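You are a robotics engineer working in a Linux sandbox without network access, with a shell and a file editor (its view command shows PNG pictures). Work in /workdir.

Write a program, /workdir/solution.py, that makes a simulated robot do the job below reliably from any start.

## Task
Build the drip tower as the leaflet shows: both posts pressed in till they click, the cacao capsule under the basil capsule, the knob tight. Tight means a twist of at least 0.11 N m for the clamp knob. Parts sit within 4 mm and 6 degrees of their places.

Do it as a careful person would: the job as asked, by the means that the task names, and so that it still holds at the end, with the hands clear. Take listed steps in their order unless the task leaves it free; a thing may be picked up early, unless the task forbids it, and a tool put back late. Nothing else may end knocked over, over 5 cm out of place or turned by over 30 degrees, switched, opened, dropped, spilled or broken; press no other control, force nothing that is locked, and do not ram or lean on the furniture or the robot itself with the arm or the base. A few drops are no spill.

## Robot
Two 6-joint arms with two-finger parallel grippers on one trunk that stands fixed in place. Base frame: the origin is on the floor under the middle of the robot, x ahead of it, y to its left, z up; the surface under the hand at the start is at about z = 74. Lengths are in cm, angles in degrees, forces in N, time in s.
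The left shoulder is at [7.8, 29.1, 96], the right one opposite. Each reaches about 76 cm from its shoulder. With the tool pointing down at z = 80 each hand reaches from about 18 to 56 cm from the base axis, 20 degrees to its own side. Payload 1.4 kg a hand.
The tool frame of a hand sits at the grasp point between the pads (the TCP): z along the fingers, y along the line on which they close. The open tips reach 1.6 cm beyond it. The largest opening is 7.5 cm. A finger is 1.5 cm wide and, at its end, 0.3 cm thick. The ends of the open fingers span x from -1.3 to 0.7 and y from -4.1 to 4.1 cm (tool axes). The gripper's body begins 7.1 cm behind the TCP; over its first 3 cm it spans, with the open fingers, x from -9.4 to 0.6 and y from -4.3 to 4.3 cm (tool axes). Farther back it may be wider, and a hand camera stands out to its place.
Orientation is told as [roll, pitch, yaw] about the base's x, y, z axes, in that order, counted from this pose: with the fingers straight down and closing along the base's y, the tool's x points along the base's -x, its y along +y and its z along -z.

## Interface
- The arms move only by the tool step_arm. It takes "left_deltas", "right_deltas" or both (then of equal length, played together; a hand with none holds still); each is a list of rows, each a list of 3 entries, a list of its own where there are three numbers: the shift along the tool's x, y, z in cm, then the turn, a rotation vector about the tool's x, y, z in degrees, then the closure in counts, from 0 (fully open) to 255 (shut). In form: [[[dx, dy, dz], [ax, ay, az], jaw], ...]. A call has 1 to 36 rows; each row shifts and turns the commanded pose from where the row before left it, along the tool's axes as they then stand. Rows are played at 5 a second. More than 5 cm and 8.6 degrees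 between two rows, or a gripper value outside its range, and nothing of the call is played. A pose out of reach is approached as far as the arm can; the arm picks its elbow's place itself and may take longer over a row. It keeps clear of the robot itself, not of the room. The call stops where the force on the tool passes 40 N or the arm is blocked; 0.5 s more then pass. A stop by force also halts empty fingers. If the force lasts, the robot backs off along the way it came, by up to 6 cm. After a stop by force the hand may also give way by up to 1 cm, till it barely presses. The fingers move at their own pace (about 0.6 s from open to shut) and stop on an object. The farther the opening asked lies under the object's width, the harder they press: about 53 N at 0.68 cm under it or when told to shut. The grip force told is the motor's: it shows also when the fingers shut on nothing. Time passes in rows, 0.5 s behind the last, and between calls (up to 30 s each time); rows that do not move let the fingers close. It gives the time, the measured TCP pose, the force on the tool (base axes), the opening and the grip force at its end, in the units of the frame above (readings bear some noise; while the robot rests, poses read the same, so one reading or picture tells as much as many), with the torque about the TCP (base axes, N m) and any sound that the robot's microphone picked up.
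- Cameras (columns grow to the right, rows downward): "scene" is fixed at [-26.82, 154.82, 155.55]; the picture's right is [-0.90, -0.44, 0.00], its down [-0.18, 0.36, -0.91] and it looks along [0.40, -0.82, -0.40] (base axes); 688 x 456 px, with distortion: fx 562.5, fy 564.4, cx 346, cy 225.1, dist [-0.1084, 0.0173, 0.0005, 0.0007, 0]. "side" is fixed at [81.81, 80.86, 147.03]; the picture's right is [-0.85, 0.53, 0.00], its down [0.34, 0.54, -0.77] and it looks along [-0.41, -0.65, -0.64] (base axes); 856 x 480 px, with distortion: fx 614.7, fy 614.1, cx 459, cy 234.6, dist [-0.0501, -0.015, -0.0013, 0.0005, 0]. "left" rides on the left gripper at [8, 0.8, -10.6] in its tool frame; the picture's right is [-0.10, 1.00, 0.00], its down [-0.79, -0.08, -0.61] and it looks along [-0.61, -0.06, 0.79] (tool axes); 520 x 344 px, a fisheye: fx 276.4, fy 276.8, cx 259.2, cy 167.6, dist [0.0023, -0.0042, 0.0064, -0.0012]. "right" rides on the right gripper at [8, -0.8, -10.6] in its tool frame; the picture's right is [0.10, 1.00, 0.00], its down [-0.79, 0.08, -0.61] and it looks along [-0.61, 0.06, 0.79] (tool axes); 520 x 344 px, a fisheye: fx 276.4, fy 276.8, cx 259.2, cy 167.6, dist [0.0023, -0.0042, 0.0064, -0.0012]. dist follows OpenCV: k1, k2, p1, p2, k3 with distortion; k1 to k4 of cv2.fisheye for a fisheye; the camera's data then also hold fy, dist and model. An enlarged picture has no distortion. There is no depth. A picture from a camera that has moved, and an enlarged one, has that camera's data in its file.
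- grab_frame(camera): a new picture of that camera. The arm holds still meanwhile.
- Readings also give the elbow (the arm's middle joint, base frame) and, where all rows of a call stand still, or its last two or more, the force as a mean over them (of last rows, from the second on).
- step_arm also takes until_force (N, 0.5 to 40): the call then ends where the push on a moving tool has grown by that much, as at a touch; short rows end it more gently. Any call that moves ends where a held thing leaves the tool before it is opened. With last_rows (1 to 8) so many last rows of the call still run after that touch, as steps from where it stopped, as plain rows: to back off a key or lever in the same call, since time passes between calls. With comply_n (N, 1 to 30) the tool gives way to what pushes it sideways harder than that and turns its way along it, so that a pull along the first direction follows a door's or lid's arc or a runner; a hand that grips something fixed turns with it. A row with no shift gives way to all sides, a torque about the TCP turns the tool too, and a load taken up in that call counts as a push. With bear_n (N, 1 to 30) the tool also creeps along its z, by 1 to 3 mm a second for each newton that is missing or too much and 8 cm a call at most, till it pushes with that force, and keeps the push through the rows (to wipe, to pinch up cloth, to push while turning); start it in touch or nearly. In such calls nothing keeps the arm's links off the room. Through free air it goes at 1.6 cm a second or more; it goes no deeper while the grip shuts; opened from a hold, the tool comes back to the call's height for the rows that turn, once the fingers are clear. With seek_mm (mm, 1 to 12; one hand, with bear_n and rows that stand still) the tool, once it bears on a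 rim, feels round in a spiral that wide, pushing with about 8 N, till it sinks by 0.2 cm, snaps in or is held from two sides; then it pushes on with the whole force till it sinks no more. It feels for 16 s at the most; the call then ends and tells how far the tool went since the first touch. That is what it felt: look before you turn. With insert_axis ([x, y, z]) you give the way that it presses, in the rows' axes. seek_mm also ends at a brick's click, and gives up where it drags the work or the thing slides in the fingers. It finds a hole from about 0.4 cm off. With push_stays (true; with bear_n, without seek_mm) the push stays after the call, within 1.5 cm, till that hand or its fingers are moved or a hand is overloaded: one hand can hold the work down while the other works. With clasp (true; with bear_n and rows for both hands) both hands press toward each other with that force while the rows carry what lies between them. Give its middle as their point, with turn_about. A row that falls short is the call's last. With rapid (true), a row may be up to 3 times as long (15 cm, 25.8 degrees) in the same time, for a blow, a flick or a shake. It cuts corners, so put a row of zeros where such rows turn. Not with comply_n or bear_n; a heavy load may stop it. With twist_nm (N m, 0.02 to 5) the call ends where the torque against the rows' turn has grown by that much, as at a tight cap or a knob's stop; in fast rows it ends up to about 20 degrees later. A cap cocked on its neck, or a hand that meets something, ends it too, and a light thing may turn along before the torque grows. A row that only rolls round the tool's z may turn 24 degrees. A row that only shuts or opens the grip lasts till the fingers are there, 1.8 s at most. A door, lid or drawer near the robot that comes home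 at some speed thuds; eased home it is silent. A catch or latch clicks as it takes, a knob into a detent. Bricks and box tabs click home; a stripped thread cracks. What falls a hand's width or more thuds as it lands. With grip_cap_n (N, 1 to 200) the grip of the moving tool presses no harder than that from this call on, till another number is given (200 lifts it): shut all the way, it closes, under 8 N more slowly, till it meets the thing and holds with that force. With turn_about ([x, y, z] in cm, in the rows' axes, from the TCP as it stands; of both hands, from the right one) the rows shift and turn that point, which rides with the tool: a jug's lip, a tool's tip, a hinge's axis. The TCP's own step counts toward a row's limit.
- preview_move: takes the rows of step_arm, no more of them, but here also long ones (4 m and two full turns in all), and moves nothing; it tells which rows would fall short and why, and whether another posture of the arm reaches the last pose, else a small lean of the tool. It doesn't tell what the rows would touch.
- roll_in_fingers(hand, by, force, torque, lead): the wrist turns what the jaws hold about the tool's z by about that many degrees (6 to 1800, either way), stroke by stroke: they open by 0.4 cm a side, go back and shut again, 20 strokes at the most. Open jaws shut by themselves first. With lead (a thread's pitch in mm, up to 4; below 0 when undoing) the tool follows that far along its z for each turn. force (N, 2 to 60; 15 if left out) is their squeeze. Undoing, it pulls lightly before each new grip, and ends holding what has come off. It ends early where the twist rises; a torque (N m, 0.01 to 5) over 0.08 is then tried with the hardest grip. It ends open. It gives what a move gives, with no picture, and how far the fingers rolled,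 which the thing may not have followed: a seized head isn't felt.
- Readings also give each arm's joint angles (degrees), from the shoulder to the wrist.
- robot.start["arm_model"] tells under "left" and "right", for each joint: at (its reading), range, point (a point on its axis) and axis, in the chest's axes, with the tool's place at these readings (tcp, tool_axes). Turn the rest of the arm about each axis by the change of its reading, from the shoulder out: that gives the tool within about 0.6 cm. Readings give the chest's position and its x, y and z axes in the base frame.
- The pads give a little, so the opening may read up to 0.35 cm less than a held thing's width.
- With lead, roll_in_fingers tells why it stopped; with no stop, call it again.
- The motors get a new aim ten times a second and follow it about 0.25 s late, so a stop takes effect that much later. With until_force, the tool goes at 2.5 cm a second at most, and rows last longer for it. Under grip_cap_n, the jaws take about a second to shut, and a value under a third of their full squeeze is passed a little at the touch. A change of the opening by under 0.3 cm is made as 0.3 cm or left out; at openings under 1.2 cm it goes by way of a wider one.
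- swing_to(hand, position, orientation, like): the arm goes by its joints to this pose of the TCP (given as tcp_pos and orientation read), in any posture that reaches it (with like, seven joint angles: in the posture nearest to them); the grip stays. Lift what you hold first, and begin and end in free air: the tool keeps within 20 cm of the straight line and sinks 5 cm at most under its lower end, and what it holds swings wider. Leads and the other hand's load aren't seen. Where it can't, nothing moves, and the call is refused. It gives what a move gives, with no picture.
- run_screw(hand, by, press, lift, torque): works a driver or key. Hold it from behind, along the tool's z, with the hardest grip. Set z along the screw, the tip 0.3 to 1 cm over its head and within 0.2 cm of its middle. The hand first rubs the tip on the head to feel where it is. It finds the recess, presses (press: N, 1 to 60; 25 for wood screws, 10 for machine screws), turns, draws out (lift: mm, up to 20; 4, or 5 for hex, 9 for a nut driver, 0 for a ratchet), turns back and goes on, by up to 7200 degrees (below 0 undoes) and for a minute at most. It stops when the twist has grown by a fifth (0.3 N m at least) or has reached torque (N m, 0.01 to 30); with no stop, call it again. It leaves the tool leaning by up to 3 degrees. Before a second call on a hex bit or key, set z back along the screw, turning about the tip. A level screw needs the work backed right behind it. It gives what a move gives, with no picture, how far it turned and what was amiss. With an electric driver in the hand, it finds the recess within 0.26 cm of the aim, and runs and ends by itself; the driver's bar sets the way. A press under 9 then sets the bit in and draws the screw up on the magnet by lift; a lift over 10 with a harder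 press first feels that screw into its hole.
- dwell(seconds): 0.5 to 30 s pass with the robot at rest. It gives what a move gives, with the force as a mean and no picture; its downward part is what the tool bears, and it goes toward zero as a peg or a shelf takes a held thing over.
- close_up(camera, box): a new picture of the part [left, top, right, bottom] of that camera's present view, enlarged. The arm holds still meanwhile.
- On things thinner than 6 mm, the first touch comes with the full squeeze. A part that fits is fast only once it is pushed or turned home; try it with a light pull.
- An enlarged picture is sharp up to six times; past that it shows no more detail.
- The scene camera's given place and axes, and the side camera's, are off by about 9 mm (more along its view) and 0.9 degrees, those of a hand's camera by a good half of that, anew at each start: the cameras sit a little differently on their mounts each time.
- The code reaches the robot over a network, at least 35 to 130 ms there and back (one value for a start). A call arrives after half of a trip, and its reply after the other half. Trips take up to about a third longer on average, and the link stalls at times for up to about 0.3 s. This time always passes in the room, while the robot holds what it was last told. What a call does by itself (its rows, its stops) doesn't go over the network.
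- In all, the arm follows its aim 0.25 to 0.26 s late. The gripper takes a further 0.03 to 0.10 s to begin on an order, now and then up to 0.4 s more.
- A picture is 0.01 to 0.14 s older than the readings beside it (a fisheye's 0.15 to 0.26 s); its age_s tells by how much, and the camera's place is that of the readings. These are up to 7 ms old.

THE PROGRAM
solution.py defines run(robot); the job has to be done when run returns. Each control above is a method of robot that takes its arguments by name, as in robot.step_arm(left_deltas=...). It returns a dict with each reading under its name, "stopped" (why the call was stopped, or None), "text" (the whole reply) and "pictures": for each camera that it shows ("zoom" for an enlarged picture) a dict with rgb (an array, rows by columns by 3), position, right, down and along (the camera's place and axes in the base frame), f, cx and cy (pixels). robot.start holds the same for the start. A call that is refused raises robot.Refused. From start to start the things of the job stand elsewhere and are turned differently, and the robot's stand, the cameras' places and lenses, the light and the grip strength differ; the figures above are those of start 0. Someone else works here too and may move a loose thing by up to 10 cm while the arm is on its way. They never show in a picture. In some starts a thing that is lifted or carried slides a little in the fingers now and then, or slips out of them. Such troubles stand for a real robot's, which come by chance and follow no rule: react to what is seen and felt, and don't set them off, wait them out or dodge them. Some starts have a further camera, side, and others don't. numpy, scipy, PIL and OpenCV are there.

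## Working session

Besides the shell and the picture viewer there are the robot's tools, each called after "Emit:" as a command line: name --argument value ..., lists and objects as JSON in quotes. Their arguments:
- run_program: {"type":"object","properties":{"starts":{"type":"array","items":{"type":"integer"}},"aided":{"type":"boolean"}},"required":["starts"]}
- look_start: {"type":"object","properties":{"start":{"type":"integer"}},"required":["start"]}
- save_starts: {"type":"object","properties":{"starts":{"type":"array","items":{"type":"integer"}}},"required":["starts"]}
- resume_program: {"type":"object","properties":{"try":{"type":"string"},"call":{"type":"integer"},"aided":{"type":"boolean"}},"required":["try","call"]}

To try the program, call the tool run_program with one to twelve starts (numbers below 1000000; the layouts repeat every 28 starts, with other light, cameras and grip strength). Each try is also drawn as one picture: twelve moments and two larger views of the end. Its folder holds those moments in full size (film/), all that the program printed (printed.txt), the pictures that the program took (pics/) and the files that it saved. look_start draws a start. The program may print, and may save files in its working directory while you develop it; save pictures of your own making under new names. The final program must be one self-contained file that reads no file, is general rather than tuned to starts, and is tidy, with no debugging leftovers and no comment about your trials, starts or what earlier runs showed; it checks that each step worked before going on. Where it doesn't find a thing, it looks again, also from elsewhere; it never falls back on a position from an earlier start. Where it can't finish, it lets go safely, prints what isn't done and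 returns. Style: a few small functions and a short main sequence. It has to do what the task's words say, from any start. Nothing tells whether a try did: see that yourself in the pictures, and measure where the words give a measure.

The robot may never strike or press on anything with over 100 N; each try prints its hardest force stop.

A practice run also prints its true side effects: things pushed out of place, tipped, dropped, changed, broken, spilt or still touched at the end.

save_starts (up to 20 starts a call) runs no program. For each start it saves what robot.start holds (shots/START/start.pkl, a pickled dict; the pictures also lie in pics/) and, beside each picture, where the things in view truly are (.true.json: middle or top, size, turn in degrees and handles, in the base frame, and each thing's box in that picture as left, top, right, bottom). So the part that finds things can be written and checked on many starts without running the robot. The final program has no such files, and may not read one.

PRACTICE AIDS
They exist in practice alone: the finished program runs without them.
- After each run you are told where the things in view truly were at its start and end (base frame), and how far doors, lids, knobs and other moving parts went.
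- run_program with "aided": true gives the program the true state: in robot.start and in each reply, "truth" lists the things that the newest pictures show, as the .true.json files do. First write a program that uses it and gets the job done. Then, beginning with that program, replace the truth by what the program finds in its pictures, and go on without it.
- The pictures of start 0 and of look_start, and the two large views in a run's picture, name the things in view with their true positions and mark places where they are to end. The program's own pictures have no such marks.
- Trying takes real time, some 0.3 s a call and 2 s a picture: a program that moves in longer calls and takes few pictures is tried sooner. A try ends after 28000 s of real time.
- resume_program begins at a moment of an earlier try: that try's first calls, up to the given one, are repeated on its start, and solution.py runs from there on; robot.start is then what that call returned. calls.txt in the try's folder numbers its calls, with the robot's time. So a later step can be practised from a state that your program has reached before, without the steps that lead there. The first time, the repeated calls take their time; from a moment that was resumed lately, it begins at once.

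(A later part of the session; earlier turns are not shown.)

```bash
cd /workdir; cat src/a_math.py src/b_shapes.py src/c_parts.py
```

```text
"""Builds the drip tower with both arms, guided by the two hand cameras.

One Kalman filter holds the pose of every part and the errors of both arms; it is fed by fitting the parts'
edges to pictures. Lengths are in cm, angles in degrees, forces in N. Poses are 4x4 matrices.
"""
import itertools
from collections import namedtuple
from contextlib import contextmanager
from functools import cached_property, lru_cache

import cv2
import numpy as np
from scipy.sparse.csgraph import dijkstra
from scipy.spatial import ConvexHull
from scipy.spatial.transform import Rotation

inv, norm = np.linalg.inv, np.linalg.norm
X, Y, Z = range(3)
TABLE = 74.0
DEG = np.pi / 180


class Trouble(Exception):
    """A step did not work."""


# ---------------------------------------------------------------- poses

def shift(x=0.0, y=0.0, z=0.0):
    T = np.zeros(np.broadcast(x, y, z).shape + (4, 4)) + np.eye(4)
    T[..., X, 3], T[..., Y, 3], T[..., Z, 3] = x, y, z
    return T


def turn(axis, degrees):
    a, i, j = np.radians(degrees), (axis + 1) % 3, (axis + 2) % 3
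    T = np.zeros(np.shape(a) + (4, 4)) + np.eye(4)
    T[..., i, i] = T[..., j, j] = np.cos(a)
    T[..., j, i], T[..., i, j] = np.sin(a), -np.sin(a)
    return T


def pose(R, p):
    T = shift(*p)
    T[:3, :3] = R
    return T


def twist(d):
    """The pose made of the shift d[:3] and the rotation vector d[3:] (radians)."""
    return pose(Rotation.from_rotvec(d[3:]).as_matrix(), d[:3])


def between(A, B):
    """The twist that takes pose A to pose B, in A's axes."""
    D = inv(A) @ B
    return np.concatenate([D[..., :3, 3], Rotation.from_matrix(D[..., :3, :3]).as_rotvec()], -1)


def apply(T, points):
    return points @ np.swapaxes(T[..., :3, :3], -1, -2) + (T[:3, 3] if T.ndim == 2 else T[..., None, :3, 3])


def adjoint(T):
    """Maps a twist in T's axes to one in the base frame."""
    R = T[:3, :3]
    return np.block([[R, np.cross(T[:3, 3], R.T).T], [np.zeros((3, 3)), R]])


def heading(T):
    return np.degrees(np.arctan2(T[..., Y, X], T[..., X, X]))


def lean(T):
    return np.degrees(np.arccos(np.clip(T[..., Z, Z], -1, 1)))


def wrap(degrees, period=360):
    return (degrees + period / 2) % period - period / 2


def spread(sideways, up, tilt, yaw):
    """Standard deviations of a pose, from cm and degrees."""
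    return np.array([sideways, sideways, up, tilt * DEG, tilt * DEG, yaw * DEG])


def pointing(azimuth, tilt):
    """A tool that points down, leaning forward by tilt toward azimuth."""
    return turn(Z, azimuth) @ turn(Y, 180 - np.asarray(tilt, float))


# ---------------------------------------------------------------- kinematics of one arm (side: left 1, right -1)

LOWER = np.array([-148, -88, 18, -88, 2, -118.])
UPPER = np.array([173, 118, 175, 88, 178, 118.])
JOINT_AXES = (Z, Y, Y, Y, X, Z)
UPPER_ARM, FOREARM, WRIST_LINK, ELBOW_BEND = 26.4, 25.225, 7.4, 13.77
WRIST_TO_TOOL = shift(4.4, 0, 16.63)


def shoulder(side):
    return shift(6, 30 * side, 96)


def senses(side):
    return np.array([-side, 1, 1, 1, -side, -side])


def links(side, q):
    """The frames behind the six joints and the tool's frame, seen from the shoulder."""
    angles = (q - [0, 0, ELBOW_BEND, -ELBOW_BEND, 90, 0]) * senses(side)
    steps = shift(), shift(2), shift(z=UPPER_ARM), shift(z=FOREARM), shift(z=WRIST_LINK), shift()
    frames = [np.eye(4)]
    for j, (step, axis) in enumerate(zip(steps, JOINT_AXES)):
        frames.append(frames[-1] @ step @ turn(axis, angles[..., j]))
    return np.stack(frames[1:] + [frames[-1] @ WRIST_TO_TOOL], -3)


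def joint_lines(side, frames):
    """A point on each joint's axis, and the axis."""
    axes = np.stack([frames[..., j, :3, axis] for j, axis in enumerate(JOINT_AXES)], -2)
    return frames[..., :6, :3, 3], axes * senses(side)[:, None]


def solve_joints(side, T):
    """The joint angles for the tool pose T seen from the shoulder; nan where it is out of reach."""
    x, y, z = np.moveaxis((T @ inv(WRIST_TO_TOOL))[..., :3, 3], -1, 0)
    swing = np.arctan2(y, x)
    M = turn(Z, -np.degrees(swing)) @ T
    pitch = np.arctan2(M[..., X, Z], M[..., Z, Z]) % (2 * np.pi)
    r, z = np.hypot(x, y) - 2 - WRIST_LINK * np.sin(pitch), z - WRIST_LINK * np.cos(pitch)
    k = (r * r + z * z - UPPER_ARM ** 2 - FOREARM ** 2) / (2 * UPPER_ARM * FOREARM)
    elbow = np.arccos(np.where(np.abs(k) <= 1, k, np.nan))
    lift = np.arctan2(r, z) - np.arctan2(FOREARM * np.sin(elbow), UPPER_ARM + FOREARM * np.cos(elbow))
    angles = np.stack([swing, lift, elbow, pitch - lift - elbow, -np.arcsin(np.clip(M[..., Y, Z], -1, 1)),
                       np.arctan2(M[..., Y, X], M[..., Y, Y])], -1)
    return np.degrees(angles) * senses(side) + [0, 0, ELBOW_BEND, -ELBOW_BEND, 90, 0]


def joint_room(q):
    """How far the joints are from their limits; negative where q can't be reached."""
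    return np.nan_to_num(np.minimum(q - LOWER, UPPER - q).min(-1), nan=-99)


def gravity_levers(side, q):
    """The lever of the hand's weight about each joint, in units of 30 cm."""
    frames = links(side, q)
    points, axes = joint_lines(side, frames)
    return -np.cross(axes, (frames[..., 5, :, :] @ shift(z=7))[..., None, :3, 3] - points)[..., Z] / 30


# ---------------------------------------------------------------- shapes

def corners(width, depth, z, x=0.0):
    return np.array([[x + i * width / 2, j * depth / 2, z] for i, j in ((1, 1), (-1, 1), (-1, -1), (1, -1))])


def ring(radius, z, x=0.0, count=20):
    a = np.arange(count) * 2 * np.pi / count
    return np.c_[x + radius * np.cos(a), radius * np.sin(a), np.full(count, z)]


class Solid:
    """The convex hull of some cross-sections, perhaps with an upright bore at x."""

    def __init__(self, sections, bore=0.0, x=0.0):
        self.sections, self.vertices, self.bore, self.x = np.array(sections), np.vstack(sections), bore, x
        planes = ConvexHull(self.vertices).equations
        self.planes = planes[np.unique(planes.round(3), axis=0, return_index=True)[1]]
        self.middle = (self.vertices.min(0) + self.vertices.max(0)) / 2
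        self.radius = norm(self.vertices - self.middle, axis=1).max()

    def distance(self, points):
        outside = (points @ self.planes[:, :3].T + self.planes[:, 3]).max(1)
        return np.maximum(outside, self.bore - np.hypot(points[:, X] - self.x, points[:, Y])) if self.bore else outside

    def hides(self, points, eye, grow):
        """Which lines of sight from the points to the eye pass through the solid, grown by a margin."""
        rays, hidden = eye - points, np.zeros(len(points), bool)
        nearest = np.clip(((self.middle - points) * rays).sum(1) / (rays * rays).sum(1), 0, 1)
        close = norm(points + nearest[:, None] * rays - self.middle, axis=1) < self.radius + abs(grow)
        if close.any():
            points, rays = points[close], rays[close]
            slope = rays @ self.planes[:, :3].T + 1e-12
            t = (grow - self.planes[:, 3] - points @ self.planes[:, :3].T) / slope
            ends = np.where(slope < 0, t, 0).max(1).clip(0), np.where(slope > 0, t, 1).min(1).clip(None, 1)
            off_axis = np.max([norm((points + t[:, None] * rays)[:, :2] - [self.x, 0], axis=1) for t in ends], 0)
            hidden[close] = (ends[0] < ends[1]) & (off_axis > (self.bore - grow if self.bore else -1))
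        return hidden


class Shape:
    """A thing's sharp edges (points with directions), round walls and solids, in its own frame.

    symmetry tells in how many turns about its z it looks the same; 24 stands for a round thing.
    faint scales the contrast that is asked of its edges.
    """

    def __init__(self, symmetry=24, faint=1.0):
        self.points, self.directions, self.faces = np.zeros((0, 3)), np.zeros((0, 3)), np.zeros((0, 2, 3))
        self.walls, self.solids, self.symmetry, self.faint = [], [], symmetry, faint

    def edge(self, points, directions, faces=0):
        """An edge that is given the normals of its two faces shows only where it is part of the silhouette."""
        self.points = np.vstack([self.points, points])
        self.directions = np.vstack([self.directions, np.broadcast_to(directions, points.shape)])
        self.faces = np.vstack([self.faces, np.broadcast_to(faces, (len(points), 2, 3))])
        return self

    def line(self, a, b, count=8):
        a, b = np.array(a, float), np.array(b, float)
        return self.edge(a + np.outer(np.linspace(.12, .88, count), b - a), (b - a) / norm(b - a))

    def circle(self, radius, z, x=0.0, slopes=()):
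        count = 4 * int(3 + 2.3 * radius)
        faces = np.stack([ring(np.sin(a), -np.cos(a), 0, count) for a in slopes], 1) if len(slopes) else 0
        return self.edge(ring(radius, z, x, count), np.cross([0, 0, 1], ring(1, 0, 0, count)), faces)

    def rectangle(self, width, depth, z, x=0.0, count=8):
        c = corners(width, depth, z, x)
        for i in range(4):
            self.line(c[i], c[i - 1], count)
        return self

    def solid(self, *sections, **options):
        self.solids.append(Solid(sections, **options))
        return self

    def block(self, width, depth, low, high, x=0.0, count=8, ends=(1, 1), uprights=None, bore=0.0, at=0.0):
        foot, top = corners(width, depth, low, x), corners(width, depth, high, x)
        for a, b in zip(foot, top):
            self.line(a, b, uprights or max(3, count // 2))
        for z in np.compress(ends, (low, high)):
            self.rectangle(width, depth, z, x, count)
        return self.solid(foot, top, bore=bore, x=at)

    def lathe(self, *profile, sharp=(), joined=(), x=0.0, bore=0.0, pitch=.4):
        """A round convex body; profile lists its rims (radius, z) upward. Sharp ones show as lines, joined ones never."""
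        slopes = np.r_[0, np.arctan2(*np.diff(profile, axis=0).T[::-1]), np.pi]
        for i, (radius, z) in enumerate(profile):
            if i not in joined:
                self.circle(radius, z, x, () if i in sharp else slopes[i:i + 2])
        self.walls += [(x, a, b, round((b[1] - a[1]) / pitch)) for a, b in zip(profile, profile[1:]) if b[1] - a[1] > pitch]
        return self.solid(*[ring(radius, z, x) for radius, z in profile], x=x, bore=bore)

    def outline(self, eye):
        """The edges and the walls' silhouettes as seen from the eye."""
        shows = np.einsum('nij,nj->ni', self.faces, eye - self.points).prod(1) <= 0
        view = Shape().edge(self.points[shows], self.directions[shows])
        for x, (r0, z0), (r1, z1), count in self.walls:
            k = (r0 + (r1 - r0) * (eye[Z] - z0) / (z1 - z0)) / np.hypot(eye[X] - x, eye[Y])
            for side in (1, -1) if abs(k) < 1 else ():
                a = np.arctan2(eye[Y], eye[X] - x) + side * np.arccos(k)
                view.line(*[(x + r * np.cos(a), r * np.sin(a), z) for r, z in ((r0, z0), (r1, z1))], count)
        return view.points, view.directions

    @cached_property
    def skin(self):
        """Points spread over the solids, for clearance checks."""
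        layers = []
        for solid in self.solids:
            sections = solid.sections[:, ::1 + solid.sections.shape[1] // 20]
            for foot, top in zip(sections, sections[1:]):
                layers += list(np.linspace(foot, top, 2 + int(norm(top[0] - foot[0]) / 2)))
        return np.unique(np.vstack(layers), axis=0)

    @cached_property
    def bounds(self):
        """The middle of a ball that holds the shape, and its radius."""
        middle = (self.skin.min(0) + self.skin.max(0)) / 2
        return middle, norm(self.skin - middle, axis=1).max()


# ---------------------------------------------------------------- the gripper, in the tool's frame

FINGER_OUTLINE = np.array([[-5, .21, -3.67], [-.73, -.01, 1.29], [.67, -.01, 1.47], [.72, .27, 1.46],
                           [.66, .78, -1.17], [.66, 2.38, -4.97]])
FINGER_SECTIONS = (1.5, -.65, .28), (-1.2, -2.9, .8), (-3.7, -5.4, 1.9), (-5, -9.4, 2.4), (-6.4, -9.4, 2.1)
PAD = shift(.05, 0, 1.1)


def camera_mount(side):
    """The hand camera's pose in the tool's frame, as drawn."""
    axes = [[-.0975 * side, -.787, -.6093], [.9952, -.077 * side, -.06 * side], [0, -.6122, .7907]]
    return pose(Rotation.from_matrix(axes).as_matrix(), (7.95, .775 * side, -10.585))


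def finger_sections(width, side):
    """Cross-sections of one finger from tip to root (height, back edge and thickness in FINGER_SECTIONS)."""
    return np.array([[[x, side * (width / 2 + y), z] for x in (.7, back) for y in (0, thick)]
                     for z, back, thick in FINGER_SECTIONS])


@lru_cache(256)
def gripper_shape(width):
    shape = Shape()
    for side in (1, -1):
        outline = (FINGER_OUTLINE + [0, width / 2, 0]) * [1, side, 1]
        for a, b, count in zip(outline, outline[1:], (12, 4, 2, 7, 10)):
            shape.line(a, b, count)
        sections = finger_sections(width, side)
        shape.solid(*sections[:2]).solid(*sections[1::2]).solid(*sections[3:])
    shape.solid(corners(10.2, 9.4, -5.9, -4.4), corners(10.2, 9.4, -9, -4.4))
    return shape.solid(ring(3.2, -9, -4.4), ring(4.5, -26, -4.4))


def gripper_balls(width):
    """Balls (middle and radius) that stand for the hand in clearance checks."""
    points = []
    for side in (1, -1):
        sections = finger_sections(width, side)
        points += [np.linspace(a, b, n, endpoint=False) for a, b, n in zip(sections, sections[1:], (4, 2, 1, 1))]
        points += [(sections[1:, :2] + sections[1:, 2:]) / 2]
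    points = np.vstack([p.reshape(-1, 3) for p in points])
    body = [(x, y, -7.6, 2.1) for x in (-.9, -4.4, -7.9) for y in (-3, 0, 3)]
    wrist = [(-4.4, 0, -11.5, 3.6), (-4.4, 0, -16.6, 4.4), (-9, 0, -16.6, 4)]
    camera = [(.5, 0, -12.3, 1.4), (3, 0, -12.3, 1.4), (5.5, 0, -12.3, 1.6), (8.3, 0, -11.8, 2.5)]
    return np.vstack([np.c_[points, np.zeros(len(points))], body, wrist, camera])


# ---------------------------------------------------------------- the parts; z counts from a part's foot

BASE, FLASK, FUNNEL, GLASS, FILTER = 'tower base', 'small flask', 'drip funnel', 'infusion glass', 'stem filter'
CACAO, BASIL, SPREADER, KNOB = 'cacao capsule', 'basil capsule', 'drip spreader', 'clamp knob'
LONG_POST, SHORT_POST, SMALL_ARM, LARGE_ARM = 'long post', 'short post', 'small ring arm', 'large ring arm'
RESERVOIR, LID, NEEDLE = 'rum reservoir', 'reservoir lid', 'valve needle'
FUNNEL_RACK, POST_RACK = 'funnel rack', 'post rack'

RECESS_X, SOCKET_X, ARM_REACH = 3.5, -5, 8.5


def ring_arm(outer, inner):
    """The origin lies under the middle of the collar, and x points to the ring."""
    shape = Shape(1).block(3.2, 3.2, 0, 1.59, count=5, bore=1.1).rectangle(1.96, 1.96, 1.55, count=4)
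    shape.lathe((outer, 0), (outer, .98), sharp=(0, 1), x=ARM_REACH, bore=inner)
    shape.circle(inner, 0, ARM_REACH).circle(inner + .03, .93, ARM_REACH)
    for y, z in itertools.product((-.9, .9), (0, .98)):
        shape.line((1.6, y, z), (ARM_REACH - outer, y, z))
    return shape.solid(corners(3.6, 1.8, 0, 3.3), corners(3.6, 1.8, .98, 3.3))


def beaker(radius, height, level):
    """A glass with a nozzle underneath, and a flange from that level up."""
    shape = Shape(faint=.5).lathe((.2, 0), (.5, .65), (.5, .9), joined=[2])
    shape.lathe((radius - .28, .9), (radius, 1.18), (radius, height), sharp=[2], bore=radius - .3)
    shape.lathe((radius + .39, level), (radius + .39, level + .48), bore=radius)
    return shape.circle(radius + .02, level).circle(radius + .02, level + .48)


def cover(radius, plug, hole):
    shape = Shape(faint=.7).lathe((plug - .17, 0), (plug, .25), (plug, .6), joined=[2])
    return shape.lathe((radius, .6), (radius, 1.5), (radius - .1, 1.6), sharp=[1]).circle(hole, 1.6)


def post(peg, foot, shoulder_at, top):
    shape = Shape(4).block(2.8, 2.8, foot, shoulder_at, count=5, uprights=12)
    return shape.block(1.9, 1.9, shoulder_at, top, count=4).block(peg, peg, 0, foot, count=3, ends=(1, 0))


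def capsule():
    return Shape(faint=.7).lathe((2.04, 0), (2.18, .14), (2.18, 2.17), sharp=[2]).circle(.39, 2.17)


SHAPES = {
    BASE: Shape(1).block(20, 11.6, 0, 3, count=20, uprights=4, ends=(0, 1), bore=3.1, at=RECESS_X)
                  .rectangle(20, 11.6, 2.4, count=20).circle(3, 2.87, RECESS_X).circle(3.13, 3, RECESS_X)
                  .rectangle(1.44, 1.44, 2.98, SOCKET_X, 4),
    FLASK: Shape(faint=.4).lathe((2.72, 0), (2.89, .19), (2.89, 3.62), (1.6, 5.4), joined=[3])
                          .lathe((1.6, 5.4), (1.6, 6.5), sharp=[1], joined=[0]).circle(1.33, 6.5),
    FUNNEL: Shape(faint=.7).lathe((1.05, 0), (1.2, .28), (1.2, .9), joined=[2]).lathe((1.79, .9), (1.79, 1.2), joined=[1])
                           .lathe((1.79, 1.2), (2.5, 2.1), (2.5, 3.1), sharp=[2], joined=[0]),
    GLASS: beaker(2.6, 6.9, 3.4),
    RESERVOIR: beaker(2.9, 7.4, 3.2),
    FILTER: Shape().lathe((2.04, 0), (2.2, .16), (2.2, .36), (2.06, .5))
                   .lathe((.295, .5), (.295, 6.95), (.13, 7.25), joined=(0, 1)),
    CACAO: capsule(),
    BASIL: capsule(),
    SPREADER: cover(2.64, 2.25, .55),
    LID: cover(2.9, 2.55, .35),
    KNOB: Shape().lathe((1.39, 0), (1.39, 1.3), joined=[1])
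                 .lathe((1.45, 1.3), (1.56, 1.4), (1.56, 2.45), (1.43, 2.59), sharp=[3], joined=(0, 1)),
    NEEDLE: Shape().lathe((.06, 0), (.24, .6), (.24, 6.4), joined=(1, 2))
                   .lathe((.78, 6.4), (.875, 6.5), (.875, 7.9), (.78, 8)),
    LONG_POST: post(1.39, 2.06, 13.57, 15.19).rectangle(1.22, 1.22, 15.17, count=4),
    SHORT_POST: post(1.11, 1.99, 10.35, 11.77).lathe((.35, 11.77), (.35, 13.07), joined=[0]),
    SMALL_ARM: ring_arm(3.48, 2.73),
    LARGE_ARM: ring_arm(3.79, 3.03),
    FUNNEL_RACK: Shape(1).block(26.04, 8.4, 0, 4.45, -10.02, 16, ends=(0, 1), uprights=5)
                        .circle(2.73, 4.45, -9.02).circle(3.02, 4.45, -18.81),
    POST_RACK: Shape(1).block(19, 5.58, 0, 4.47, count=16, ends=(0, 1), uprights=5),
}
RACKED = {FUNNEL_RACK: {FUNNEL: shift(z=3.6)},
          POST_RACK: {LONG_POST: shift(-6.5, 0, 2.45), SHORT_POST: shift(z=2.45), NEEDLE: shift(6.55, 0, .5)}}
```

```bash
cd /workdir; cat src/d_world.py src/e_vision.py
```

```text
# ---------------------------------------------------------------- the estimate of arms and things

class Belief:
    """A Kalman filter over six-vectors: small errors of poses, and joint offsets."""

    def __init__(self):
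        self.guesses, self.cov = [], np.zeros((0, 0))

    def add(self, guess, sigma):
        guess.at = slice(len(self.cov), len(self.cov) + 6)
        self.guesses.append(guess)
        self.cov = np.pad(self.cov, (0, 6))
        self.loosen(guess, sigma)
        return guess

    def loosen(self, guess, sigma):
        self.cov[guess.at, guess.at] += np.diag(np.square(sigma))

    def shake(self, things, T, sigma):
        """The things may have moved together, by sigma in level axes at the origin of T."""
        J = np.zeros((len(self.cov), 6))
        for thing in things:
            J[thing.at] = adjoint(inv(thing.pose) @ shift(*T[:3, 3])) * sigma
        self.cov += J @ J.T

    def renew(self, guess, J):
        """From now on the error of guess is J times the errors held so far."""
        rows = J @ self.cov
        self.cov[guess.at], self.cov[:, guess.at] = rows, rows.T
        self.cov[guess.at, guess.at] = rows @ J.T

    def slopes(self, *terms):
        """The 6 x n matrix that holds each (guess, 6 x 6 block) of terms in that guess's columns."""
        J = np.zeros((6, len(self.cov)))
        for guess, block in terms:
            J[:, guess.at] += block
        return J

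    @contextmanager
    def trial(self):
        """Whatever is taken to be so within the block is forgotten after it."""
        cov, states = self.cov.copy(), [dict(vars(guess)) for guess in self.guesses]
        try:
            yield
        finally:
            self.cov = cov
            for guess, state in zip(self.guesses, states):
                vars(guess).update(state)

    def update(self, residual, noise):
        """residual() gives the measured less the expected twist, and its slopes. Surprises count for less."""
        total = np.zeros(len(self.cov))
        error, J = residual()
        noise = noise * max(1, error @ np.linalg.solve(J @ self.cov @ J.T + noise, error) / 15) ** 2
        for _ in range(4):
            error, J = residual()
            gain = self.cov @ J.T @ inv(J @ self.cov @ J.T + noise)
            step = gain @ (error + J @ total) - total
            total += step
            for guess in self.guesses:
                guess.nudge(step[guess.at])
            if norm(J @ step) < .02:
                break
        self.cov -= gain @ (J @ self.cov)
        self.cov = (self.cov + self.cov.T) / 2


class Offsets:
    def __init__(self, value):
        self.value = np.array(value, float)

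    def nudge(self, step):
        self.value = self.value + step


class Frame:
    def __init__(self, T):
        self.T = T

    def nudge(self, step):
        self.T = self.T @ twist(step)


class ArmModel:
    """Where an arm's tool and camera truly are, given its joint readings q."""
    WOBBLE = spread(.04, .04, .06, .1)

    def __init__(self, belief, side):
        self.belief, self.side, self.q, self.width = belief, side, np.zeros(6), 7.5
        self.root = belief.add(Frame(shoulder(side)), spread(1.2, 1.0, .9, .9))
        self.zero = belief.add(Offsets(np.zeros(6)), [1.2, 1.2, 1.2, 3, 3, 3])
        self.sag = belief.add(Offsets([0, .37, 0, .5, 1.25, 0]), [0, .15, .15, .25, .3, 0])
        self.wobble = belief.add(Frame(np.eye(4)), self.WOBBLE)
        self.mount = belief.add(Frame(camera_mount(side)), spread(.4, .6, .45, .45))

    def set_joints(self, q):
        """The part of the error that follows no rule fades as the posture changes."""
        keep = np.exp(-np.abs(q - self.q).max() / 12)
        self.q, self.wobble.T = q, twist(keep * between(np.eye(4), self.wobble.T))
        self.belief.renew(self.wobble, self.belief.slopes((self.wobble, keep * np.eye(6))))
        self.belief.loosen(self.wobble, self.WOBBLE * np.sqrt(1 - keep ** 2))

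    def frames(self, q):
        true = q + self.zero.value + self.sag.value * gravity_levers(self.side, q)
        return self.root.T @ links(self.side, true)

    def tool_at(self, q):
        return self.frames(q)[..., 6, :, :] @ self.wobble.T

    def joints_for(self, T):
        q = solve_joints(self.side, inv(self.root.T) @ T @ inv(self.wobble.T)) - self.zero.value
        return q - self.sag.value * gravity_levers(self.side, q)

    @property
    def pose(self):
        return self.tool_at(self.q)

    @property
    def camera(self):
        return self.pose @ self.mount.T

    def slopes(self):
        points, axes = joint_lines(self.side, self.frames(self.q))
        joints = np.c_[np.cross(points, axes), axes].T * DEG
        return self.belief.slopes((self.root, adjoint(self.root.T)), (self.zero, joints),
                                  (self.sag, joints * gravity_levers(self.side, self.q)),
                                  (self.wobble, adjoint(self.pose)))

    def camera_slopes(self):
        return self.slopes() + self.belief.slopes((self.mount, adjoint(self.camera)))


class Thing(Frame):
    """A part or a rack. Its pose T counts from the hand that holds it, else from the robot's base."""

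    def __init__(self, belief, name, shape):
        super().__init__(np.eye(4))
        self.belief, self.name, self.shape, self.holder, self.known = belief, name, shape, None, False
        belief.add(self, np.zeros(6))

    @property
    def pose(self):
        return self.holder.pose @ self.T if self.holder else self.T

    @property
    def middle(self):
        return apply(self.pose, self.shape.bounds[0])

    def slopes(self):
        return self.belief.slopes((self, adjoint(self.pose))) + (self.holder.slopes() if self.holder else 0)

    def put(self, T, sigma, like=None, holder=None):
        """Take the thing to be at T, as far off as the thing or arm named by like, and by sigma more."""
        J = (like.slopes() if like else self.belief.slopes()) - (holder.slopes() if holder else 0)
        self.belief.renew(self, adjoint(inv(T)) @ J)
        self.T, self.holder, self.known = inv(holder.pose) @ T if holder else T, holder, True
        self.shake(sigma)

    def shake(self, sigma):
        self.belief.shake([self], shift(*self.middle), sigma)


# ---------------------------------------------------------------- fitting edges to pictures

class Picture:
    def __init__(self, rgb, focal, centre, fisheye=None):
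        self.rgb, self.focal, self.centre, self.fisheye = rgb, np.array(focal), np.array(centre), fisheye
        self.size = np.array(rgb.shape[1::-1])

    def pixels(self, points):
        """Where points in the camera's frame show."""
        flat, depth = points[..., :2], points[..., 2:]
        if self.fisheye is None:
            return flat / np.maximum(depth, 1e-3) * self.focal + self.centre
        radius = norm(flat, axis=-1, keepdims=True) + 1e-9
        angle = np.arctan2(radius, depth)
        return flat / radius * angle * np.polyval([*self.fisheye[3::-1], 1], angle ** 2) * self.focal + self.centre

    def shows(self, pixels, border=3):
        return ((pixels > border) & (pixels < self.size - 1 - border)).all(-1)

    def mask(self, solids, T):
        """An image that is 0 on and near the border and the solids at pose T, and 1 elsewhere."""
        mask = np.ones(self.size[::-1], np.uint8)
        for solid in solids:
            points = apply(T, solid.vertices)
            if points[:, Z].min() > 0:
                cv2.fillConvexPoly(mask, cv2.convexHull(self.pixels(points).clip(-3000, 3000).astype(np.int32)), 0)
        return cv2.erode(mask, np.ones((9, 9), np.uint8), borderValue=0)

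    @cached_property
    def half(self):
        return Picture(cv2.pyrDown(self.rgb), self.focal / 2, self.centre / 2, self.fisheye)

    @cached_property
    def smooth(self):
        return cv2.GaussianBlur(self.rgb.astype(np.float32), (0, 0), .7)

    @cached_property
    def field(self):
        return edge_field(cv2.GaussianBlur(self.smooth, (0, 0), .8))

    def sample(self, pixels):
        pixels = pixels.astype(np.float32)
        return cv2.remap(self.smooth, pixels[..., X], pixels[..., Y], cv2.INTER_LINEAR, borderMode=cv2.BORDER_REPLICATE)

    def crossings(self, pixels, normals, reach, faint):
        """How far along each normal the clearest edges within reach lie, and how clear they are (0 to 1)."""
        steps = np.arange(-reach - 2, reach + 3)
        across, along = pixels[:, None] + steps[:, None] * normals[:, None], normals[:, None, ::-1] * [1, -1]
        before, middle, after = (self.sample(across + k * along) for k in (-2, 0, 2))
        profile = (before + middle + after) / 3
        slope = norm(profile[:, 2:] - profile[:, :-2], axis=2) / 2
        left, here, right = slope[:, :-2], slope[:, 1:-1], slope[:, 2:]
        contrast = here / (faint * (1.6 + .03 * profile[:, 2:-2].mean(2)) + .25 * norm(after - before, axis=2)[:, 2:-2])
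        peak = (here > left) & (here >= right) & (contrast > .5) & self.shows(across[:, 2:-2])
        places = steps[2:-2] + peak * .5 * (left - right) / np.minimum(left - 2 * here + right, -1e-6)
        clear = peak * contrast ** 2 / (1 + contrast ** 2)
        best = np.argsort(-clear, axis=1)[:, :2 + reach // 3]
        return np.take_along_axis(places, best, 1), np.take_along_axis(clear, best, 1)

    def best_shift(self, pixels, normals, reach):
        """The shift of a whole outline, up to reach pixels, at which it meets the most edges."""
        field, size, score = np.pad(self.field, ((reach, reach), (reach, reach), (0, 0))), 2 * reach + 1, 0
        for (x, y), direction in zip(np.round(pixels).astype(int), doubled(normals)):
            score = score + field[y:y + size, x:x + size] @ direction
        steps = np.arange(-reach, reach + 1)
        score = score * (1 - .15 * (steps ** 2 + steps[:, None] ** 2) / reach ** 2)
        return steps[list(np.unravel_index(score.argmax(), score.shape))][::-1]


def edge_field(image, floor=1.5):
    """Per pixel, the edge's normal with its angle doubled, and a length near 1 where the edge is clear."""
    gx, gy = cv2.Sobel(image, -1, 1, 0, scale=1 / 8), cv2.Sobel(image, -1, 0, 1, scale=1 / 8)
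    xx, xy, yy = (np.einsum('ijk,ijk->ij', a, b) for a, b in ((gx, gx), (gx, gy), (gy, gy)))
    return np.dstack([xx - yy, 2 * xy]) / (xx + yy + (floor + .03 * image[..., 1]) ** 2)[..., None]


def doubled(normals):
    return np.c_[normals[:, X] ** 2 - normals[:, Y] ** 2, 2 * normals[:, X] * normals[:, Y]].astype(np.float32)


def project(picture, T, points, directions):
    """Pixels and normals of a shape's edge points at pose T, and how they move along the normal as T twists."""
    moved = picture.pixels(apply(T, points + 1e-3 * np.r_[np.zeros((1, 3)), np.eye(3)][:, None]))
    slopes = np.moveaxis(moved[1:] - moved[0], 0, 1) * 1e3
    tangents = np.einsum('ni,nij->nj', directions, slopes)
    normals = tangents[:, ::-1] * [-1, 1] / (norm(tangents, axis=1, keepdims=True) + 1e-9)
    push = np.einsum('nij,nj->ni', slopes, normals)
    return moved[0], normals, np.c_[push, np.cross(points, push)]


def hidden(points, eye, screens):
    """Which points the screens, each a shape with its pose and a margin, hide from the eye."""
    out = np.zeros(len(points), bool)
    for shape, T, grow in screens:
        back = inv(T)
        local, local_eye = apply(back, points), apply(back, eye)
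        for solid in shape.solids:
            out |= solid.hides(local, local_eye, grow)
    return out


def visible_edges(picture, shape, T, screens):
    """The edge points of a shape that show in the picture. All poses count from the camera."""
    eye = inv(T)[:3, 3]
    points, directions = shape.outline(eye)
    sight = (points - eye) / norm(points - eye, axis=1, keepdims=True)
    keep = picture.shows(picture.pixels(apply(T, points))) & (np.abs((sight * directions).sum(1)) < .97)
    points, directions = points[keep], directions[keep]
    keep = ~hidden(apply(T, points), np.zeros(3), screens)
    return points[keep], directions[keep]


class Fit:
    """The pose T, from the camera, at which a shape's edges best meet those of a picture.

    It starts from a guess with covariance prior. score (0 to 1) tells how well they meet, and count on how many
    points; info is what the picture alone tells about the pose.
    """
    STARTS = np.random.default_rng(0).normal(size=(64, 6)) * np.linspace(0, 1.6, 64)[:, None]

    def __init__(self, picture, shape, guess, prior, screens, self_hiding=True):
        self.T, self.score, self.count, self.info = guess, 0.0, 0, np.zeros((6, 6))
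        self.guess, self.stiffness, self.faint = guess, inv(prior + 1e-10 * np.eye(6)), shape.faint
        for stage in range(2):
            own = [(shape, self.T, -.03)] * self_hiding
            self.edges = visible_edges(picture, shape, self.T, screens + own)
            self.count = len(self.edges[0])
            if self.count < 10:
                self.score = 0.0
                return
            if stage:
                self.refine(picture, 3, 64)
                self.refine(picture, 0, 1)
            else:
                self.search(picture, prior)

    def search(self, picture, prior):
        """Finds the shape roughly, in a picture as coarse as the doubt calls for."""
        pixels, _, J = project(picture, self.T, *self.edges)
        doubt = np.sqrt(np.percentile(((J @ prior) * J).sum(1), 90))
        while doubt > 5 and np.ptp(pixels, axis=0).max() > 70:
            picture, pixels, doubt = picture.half, pixels / 2, doubt / 2
        if doubt > 2:
            pixels, normals, J = project(picture, self.T, *self.edges)
            inside = picture.shows(pixels, 0)
            offsets = normals @ picture.best_shift(pixels[inside], normals[inside], int(min(3 * doubt + 2, 60)))
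            self.T = self.T @ twist(np.linalg.solve(J.T @ J + self.stiffness, J.T @ offsets))
            self.refine(picture, 3, 32)

    def refine(self, picture, scatter, starts):
        """Lets the edges settle from several starts, scattered by up to so many pixels, and keeps the best end."""
        pixels, normals, J = project(picture, self.T, *self.edges)
        places, clear = picture.crossings(pixels, normals, 4 + 3 * scatter, self.faint)
        gone = between(self.guess, self.T)
        moves = self.STARTS[:starts] @ np.linalg.cholesky(inv(self.stiffness + J.T @ J / len(J) / (scatter ** 2 + .01))).T
        for sigma in (2, 2, 1.5, 1.2, 1, 1, 1)[3 * (starts == 1):]:
            shifts = moves @ J.T
            gaps = places - shifts[..., None]
            weights = clear * np.exp(-.5 * (gaps / sigma) ** 2)
            total = weights.sum(2)
            sure, offsets = total / (total + .15), (weights * gaps).sum(2) / (total + 1e-9)
            info = .5 * (J.T * sure[:, None]) @ J
            pull = .55 * (sure * offsets) @ J - (gone + moves) @ self.stiffness
            moves = moves + np.linalg.solve(info + self.stiffness, pull[..., None])[..., 0]
        scores = (sure * np.exp(-.25 * offsets ** 2)).mean(1) / .85
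        best = np.argmax(scores - .004 * (((gone + moves) @ self.stiffness) * (gone + moves)).sum(1))
        self.T, self.score, self.info = self.T @ twist(moves[best]), scores[best], info[best]

    def noise(self):
        """The covariance of the measured pose, allowing for small errors in the shape's measures."""
        points = self.edges[0]
        middle = points.mean(0)
        size, sight = norm(points - middle, axis=1).mean(), middle - inv(self.T)[:3, 3]
        floor = np.diag(np.r_[[.012] * 3, [.012 / size] * 3] ** 2)
        floor[:3, :3] += np.outer(sight, sight) * (.015 / size) ** 2
        lever = adjoint(shift(*middle))
        return inv(self.info + np.diag([1e-3] * 3 + [1e-1] * 3)) + lever @ floor @ lever.T

    def remainder(self):
        """The twist by which the guess has held the fit back."""
        pull = self.stiffness @ between(self.guess, self.T)
        return np.linalg.solve(self.info + np.diag([1e-3] * 3 + [1e-1] * 3), pull)


def as_picture(data):
    fisheye = data['dist'] if data.get('model') == 'fisheye' else None
    return Picture(np.asarray(data['rgb']), (data['f'], data.get('fy', data['f'])), (data['cx'], data['cy']), fisheye)
```

```bash
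cd /workdir; cat src/f_scene.py src/g_arm.py
```

```text
# ---------------------------------------------------------------- the scene: what is where, and what is in the way

TRUNK = Shape().solid(corners(24, 100, 84, 1), corners(24, 100, 97, 1))
CAMERA_BOOM = Shape().solid(corners(3, 3.6, -10.4, 8.3), corners(3, 3.6, -13.6, 8.3)).solid(
    corners(7, 1.4, -11.6, 3.5), corners(7, 1.4, -13, 3.5))
LIMBS = [Shape().solid(ring(3.8, -3, count=8), ring(3.8, length + 3, count=8)) for length in (UPPER_ARM, FOREARM)]
FOREARM_BALLS = np.array([[0, 0, z, 4.2] for z in np.linspace(3, FOREARM, 5)])
SEEN = .55


class View:
    """A picture from one arm's camera, with the postures of both arms at that moment."""

    def __init__(self, arm, picture, arms):
        self.arm, self.picture, self.postures = arm, picture, [(a, a.q, a.width) for a in arms]
        self.q, self.width = arm.q, arm.width

    @property
    def camera(self):
        return self.arm.frames(self.q)[6] @ self.arm.mount.T

    @cached_property
    def free(self):
        """A mask of the pixels that neither the hand nor the picture's border spoils."""
        mask = self.picture.mask(gripper_shape(round(self.width, 1)).solids[:-1], inv(self.arm.mount.T))
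        mask[int(self.picture.pixels(np.array([0, .5, 1]))[Y]):] = 0
        return mask

    def __enter__(self):
        self.now = [(arm, arm.q, arm.width) for arm, _, _ in self.postures]
        self.restore(self.postures)

    def __exit__(self, *_):
        self.restore(self.now)

    @staticmethod
    def restore(postures):
        for arm, q, arm.width in postures:
            arm.set_joints(q)


class Scene:
    def __init__(self):
        self.belief, self.arms, self.built, self.at_rest = Belief(), [], [], True
        self.things = {name: Thing(self.belief, name, shape) for name, shape in SHAPES.items()}

    def __getitem__(self, name):
        return self.things[name]

    def known(self, but=()):
        return [thing for thing in self.things.values() if thing.known and thing not in but]

    def loose(self, but=()):
        """The parts that lie on the table by themselves."""
        return [thing for thing in self.known([*but, *self.built]) if not thing.holder and thing.name != BASE
                and thing.name not in RACKED and apply(thing.pose, thing.shape.skin)[:, Z].min() < TABLE + .3]

    @staticmethod
    def arm_shapes(arm):
        frames = arm.frames(arm.q)
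        return [(gripper_shape(round(arm.width, 1)), arm.pose), (CAMERA_BOOM, arm.pose), *zip(LIMBS, frames[1:3])]

    def screens(self, arm, but=()):
        """All that may hide something from the arm's camera, with poses from that camera."""
        back = inv(arm.camera)
        screens = [(thing.shape, back @ thing.pose, .04) for thing in self.known(but)]
        for other in self.arms:
            shapes = self.arm_shapes(other)
            screens += [(shape, back @ T, .12) for shape, T in (shapes[:1] if other is arm else shapes)]
        return screens

    def furniture(self, but=()):
        """The things that no hand holds, and the robot's trunk, as shapes with poses."""
        return [(thing.shape, thing.pose) for thing in self.known(but) if not thing.holder] + [(TRUNK, np.eye(4))]

    def obstacles(self, arm):
        """All that the arm must keep clear of."""
        load = [(thing.shape, thing.pose) for thing in self.known() if thing.holder is arm.other]
        return self.furniture() + self.arm_shapes(arm.other) + load

    def relative(self, arm, thing):
        """The thing's pose from the arm's camera, and the slopes of its error."""
        return inv(arm.camera) @ thing.pose, adjoint(inv(thing.pose)) @ (thing.slopes() - arm.camera_slopes())

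    def fit(self, arm, picture, thing):
        T, J = self.relative(arm, thing)
        return Fit(picture, thing.shape, T, J @ self.belief.cov @ J.T, self.screens(arm, [thing]))

    def absorb(self, arm, thing, fit):
        def residual():
            T, J = self.relative(arm, thing)
            return between(T, fit.T) + fit.remainder(), J
        self.belief.update(residual, fit.noise())

    def watch(self, arm, picture, things):
        """Corrects the estimate by those of the things that show where they are expected. Returns their fits."""
        fits = {}
        for thing in things:
            fits[thing] = fit = self.fit(arm, picture, thing)
            if fit.score > SEEN:
                self.absorb(arm, thing, fit)
        return fits

    def watch_fingers(self, arm, picture):
        """Corrects the camera's place on the hand by the fingers' outline."""
        def relative():
            return inv(arm.mount.T), self.belief.slopes((arm.mount, -adjoint(arm.mount.T)))

        def residual():
            T, J = relative()
            return between(T, fit.T) + fit.remainder(), J
        T, J = relative()
        fit = Fit(picture, gripper_shape(arm.width), T, J @ self.belief.cov @ J.T, [], self_hiding=False)
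        if fit.score > .7:
            self.belief.update(residual, fit.noise() + np.diag(spread(.04, .04, .15, .15) ** 2))
        return fit.score > .7


def clearance(balls, obstacles, table=True):
    """For each row of balls (middle and radius), the least distance to the obstacles; at most 4 cm."""
    points, radii = balls[..., :3].reshape(-1, 3), balls[..., 3].ravel()
    gaps = np.minimum(points[:, Z] - TABLE if table else np.inf, radii + 4)
    for shape, T in obstacles:
        middle, radius = shape.bounds
        near = np.flatnonzero(np.square(points - apply(T, middle)).sum(1) < np.square(radius + gaps))
        if len(near):
            local = apply(inv(T), points[near])
            gaps[near] = np.min([gaps[near]] + [solid.distance(local) for solid in shape.solids], 0)
    return (gaps - radii).reshape(balls.shape[:-1]).min(-1)


def carry(T, balls):
    """The balls moved to each of the poses T."""
    points = apply(T, balls[:, :3])
    return np.concatenate([points, np.broadcast_to(balls[:, 3:], points.shape[:-1] + (1,))], -1)


def as_balls(points):
    return np.c_[points, np.zeros(len(points))]


# ---------------------------------------------------------------- moving an arm

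TRAVEL = np.array([.8, .8, .6, .45, .35, .22])        # cm of the hand's travel per degree of each joint
STIFFNESS = np.array([157, 157, 157, 23, 17.5, 17.5])  # N cm per degree
SLACK = np.array([.5, .9, .9, 1, 1, 1])               # degrees that surely overcome a joint's friction
FULL_OPENING = 7.5


class Dropped(Trouble):
    """What the hand held has left it."""


def extent(moves):
    """The size of twists in cm, with two degrees counting as one cm."""
    return np.maximum(norm(moves[..., :3], axis=-1), norm(moves[..., 3:], axis=-1) / DEG / 2)


def eased(length):
    """Fractions of a move that starts and ends gently and has steps of at most 1 / length."""
    u = np.linspace(0, 1, 1 + int(np.ceil(1.3 * length + 1e-6)))[1:]
    return u - .3 * np.sin(2 * np.pi * u) / (2 * np.pi)


class Arm(ArmModel):
    def __init__(self, robot, scene, name):
        super().__init__(scene.belief, 1 if name == 'left' else -1)
        self.robot, self.scene, self.name, self.opening, self.bias = robot, scene, name, FULL_OPENING, np.zeros(6)
        self.random = np.random.default_rng(0)
        scene.arms.append(self)
        self.read(robot.start)
        self.command, self.lens = self.q, as_picture(robot.start['pictures'][name])

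    @property
    def other(self):
        return next(arm for arm in self.scene.arms if arm is not self)

    @property
    def held(self):
        return next((thing for thing in self.scene.known() if thing.holder is self), None)

    @property
    def home(self):
        return shift(30, 47 * self.side, 102) @ pointing(30 * self.side, 20)

    def read(self, reply):
        R = Rotation.from_euler('xyz', reply[self.name + '_orientation'], degrees=True).as_matrix()
        self.read_pose(pose(R, reply[self.name + '_tcp_pos']) @ pointing(0, 0))
        self.width, self.squeeze = reply[self.name + '_gripper_width'], reply[self.name + '_finger_force']

    def read_pose(self, T):
        q = solve_joints(self.side, inv(shoulder(self.side)) @ T)
        if np.isfinite(q).all():
            self.set_joints(q)

    def play(self, path, **options):
        """Sends the joint readings of path as rows. Returns the last reply."""
        jaw = int(round(255 * (1 - np.clip(self.opening / FULL_OPENING, 0, 1))))
        for first in range(0, len(path), 36):
            chunk = np.vstack([self.command, path[first:first + 36]])
            tools = links(self.side, chunk)[:, 6]
            rows = [[d[:3].tolist(), np.degrees(d[3:]).tolist(), jaw] for d in between(tools[:-1], tools[1:])]
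            reply = self.robot.step_arm(**{self.name + '_deltas': rows}, **options)
            for arm in self.scene.arms:
                arm.read(reply)
            self.command, self.scene.at_rest = chunk[-1], False
            if reply['stopped']:
                self.command, self.bias = self.q, np.zeros(6)
                raise (Dropped if 'left the tool' in reply['stopped'] else Trouble)(reply['stopped'])
        return reply

    def by_joints(self, a, b, step):
        """A path from posture a to posture b on which the tool makes about step cm a row."""
        tools = links(self.side, np.linspace(a, b, 9))[:, 6]
        return a + np.outer(eased(8 * extent(between(tools[:-1], tools[1:])).max() / step), b - a)

    def slide(self, T, step=1.0, load=0):
        """Moves the tool straight to T, about step cm a row; load is added to the joints' aim. Returns the last reply."""
        start = self.tool_at(self.command)
        move = between(start, self.tool_at(self.reach(T) + self.bias + load))
        return self.play(self.reach(np.array([start @ twist(u * move) for u in eased(extent(move) / step)])))

    def reach(self, T):
        q = self.joints_for(T)
        if np.min(joint_room(q)) < 0:
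            raise Trouble(f'the {self.name} arm cannot reach that far')
        return q

    def aim(self, T, step=1.0):
        """Slides to T through free air, and learns how far friction and weight hold the joints back on such a way."""
        self.slide(T, step)
        self.bias = self.bias + self.reach(T) - self.q

    def drop_to(self, T, tip):
        """Comes down to T from a little higher till the tip is in place. Each time, the joints run and lag alike."""
        goal = self.reach(T)
        away = self.reach(shift(z=1.2) @ T) - goal
        for gain in (1, .7, .5, .5):
            far = goal + self.bias + np.where(away < -.05, -1, 1) * np.maximum(np.abs(away), SLACK)
            self.play(np.vstack([self.by_joints(self.command, far, 1), far, self.by_joints(far, goal + self.bias, .4)]))
            self.bias = self.bias + gain * (goal - self.q)
            if norm((apply(self.pose, tip) - apply(T, tip)) * [1, 1, .3]) < .07:
                return

    def wiggle(self, centre, radius, yaw):
        """Circles and twists round the present aim, so that a part that has caught at centre slips in."""
        u = np.linspace(0, 1, 25)[1:]
        swell = np.sin(np.pi * u).clip(0) ** .5
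        x, y = radius * swell * [np.cos(5 * np.pi * u), np.sin(5 * np.pi * u)]
        moves = shift(*centre) @ shift(x, y) @ turn(Z, yaw * swell * np.sin(8 * np.pi * u)) @ shift(*-centre)
        return self.play(self.command + self.reach(moves @ self.pose) - self.reach(self.pose))

    def load(self, point, force, torque=(0, 0, 0)):
        """How far the joints give, in degrees, when the hand exerts a force (N) at the point and a torque (N cm)."""
        points, axes = joint_lines(self.side, self.frames(self.q))
        return (np.cross(axes, point - points) @ force + axes @ torque) / STIFFNESS

    def relax(self):
        """Takes back all push."""
        self.bias = np.zeros(6)
        self.slide(self.pose)

    def set_opening(self, opening, **options):
        self.opening = opening
        self.play(np.array([self.command] * 2), **options)

    def grip(self, force):
        """Shuts the fingers gently, then presses with this force."""
        for cap in sorted({min(force, 20), force}):
            self.set_opening(0, grip_cap_n=cap)

    def balls(self, q, width):
        frames = self.frames(q)
        return np.concatenate([carry(frames[..., 6, :, :], gripper_balls(width)),
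                               carry(frames[..., 2, :, :], FOREARM_BALLS)], -2)

    def room(self, q, obstacles):
        """The clearance of the arm and its load at the postures q."""
        widths = {round(self.width, 1)} | (set() if self.held else {self.opening})
        balls = [self.balls(q, width) for width in widths]
        if self.held:
            balls.append(carry(self.tool_at(q) @ self.held.T, as_balls(self.held.shape.skin)))
        return clearance(np.concatenate(balls, -2), obstacles)

    def route(self, goal, margin):
        """Corners of a way to the posture goal that keeps a margin, except close to its ends."""
        obstacles, ends = self.scene.obstacles(self), np.array([self.q, goal])
        moves = [(shift(z=up), back) for up in (3, 8, 15, 24) for back in (0, 5, 13)]
        tools = [lift @ shift(*-back * outward) @ T for T in self.tool_at(ends) for lift, back in moves
                 for outward in [np.r_[(T - self.root.T)[:2, 3] / norm((T - self.root.T)[:2, 3]), 0]]]
        near = self.joints_for(np.array(tools + [self.home]))
        near = near[joint_room(near) > 2]
        mixed = self.random.dirichlet(np.full(len(near), .05), 40) @ near + self.random.normal(0, 9, (40, 6))
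        vias = np.vstack([near, mixed[joint_room(mixed) > 2]])
        nodes = np.vstack([ends, vias[self.room(vias, obstacles) > margin]])
        costs = norm((nodes[:, None] - nodes) * TRAVEL, axis=2) + 3
        tight, checked = self.room(ends, obstacles), set()
        while True:
            total, previous = dijkstra(costs, indices=1, return_predecessors=True)
            if not np.isfinite(total[0]):
                return None
            way = [0]
            while way[-1] != 1:
                way.append(previous[way[-1]])
            for a, b in set(zip(way, way[1:])) - checked:
                q = np.linspace(nodes[a], nodes[b], int(costs[a, b] / 1.2))
                need = np.min(tight - .15 + .08 * margin * norm((q[:, None] - ends) * TRAVEL, axis=2), 1)
                if (self.room(q, obstacles) < np.minimum(need, margin)).any():
                    costs[a, b] = costs[b, a] = np.inf
                    break
                checked.add((a, b))
            else:
                return nodes[way[1:]]

    def travel(self, T):
        """Moves the tool to T round all that is known."""
        goal = self.reach(T)
        for margin in (3, 2, 1.2):
            way = self.route(goal, margin)
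            if way is not None:
                self.bias = np.zeros(6)
                return self.play(np.vstack([self.by_joints(a, b, 3.5) for a, b in zip([self.command, *way], way)]))
        raise Trouble(f'there is no free way for the {self.name} arm')

    def park(self):
        if extent(between(self.pose, self.home)) > 3:
            self.travel(self.home)

    def rest(self, seconds):
        reply, self.scene.at_rest = self.robot.dwell(seconds=seconds), True
        for arm in self.scene.arms:
            arm.read(reply)

    def snap(self, box=None):
        """A view from the hand's camera, of all it sees or enlarged from a box."""
        if not self.scene.at_rest:
            self.rest(.5)
        reply = (self.robot.grab_frame(camera=self.name) if box is None else
                 self.robot.close_up(camera=self.name, box=[int(b) for b in box]))
        data = next(iter(reply['pictures'].values()))
        axes = Rotation.from_matrix(np.c_[data['right'], data['down'], data['along']]).as_matrix()
        self.read_pose(pose(axes, data['position']) @ inv(camera_mount(self.side)))
        return View(self, as_picture(data), self.scene.arms)
```

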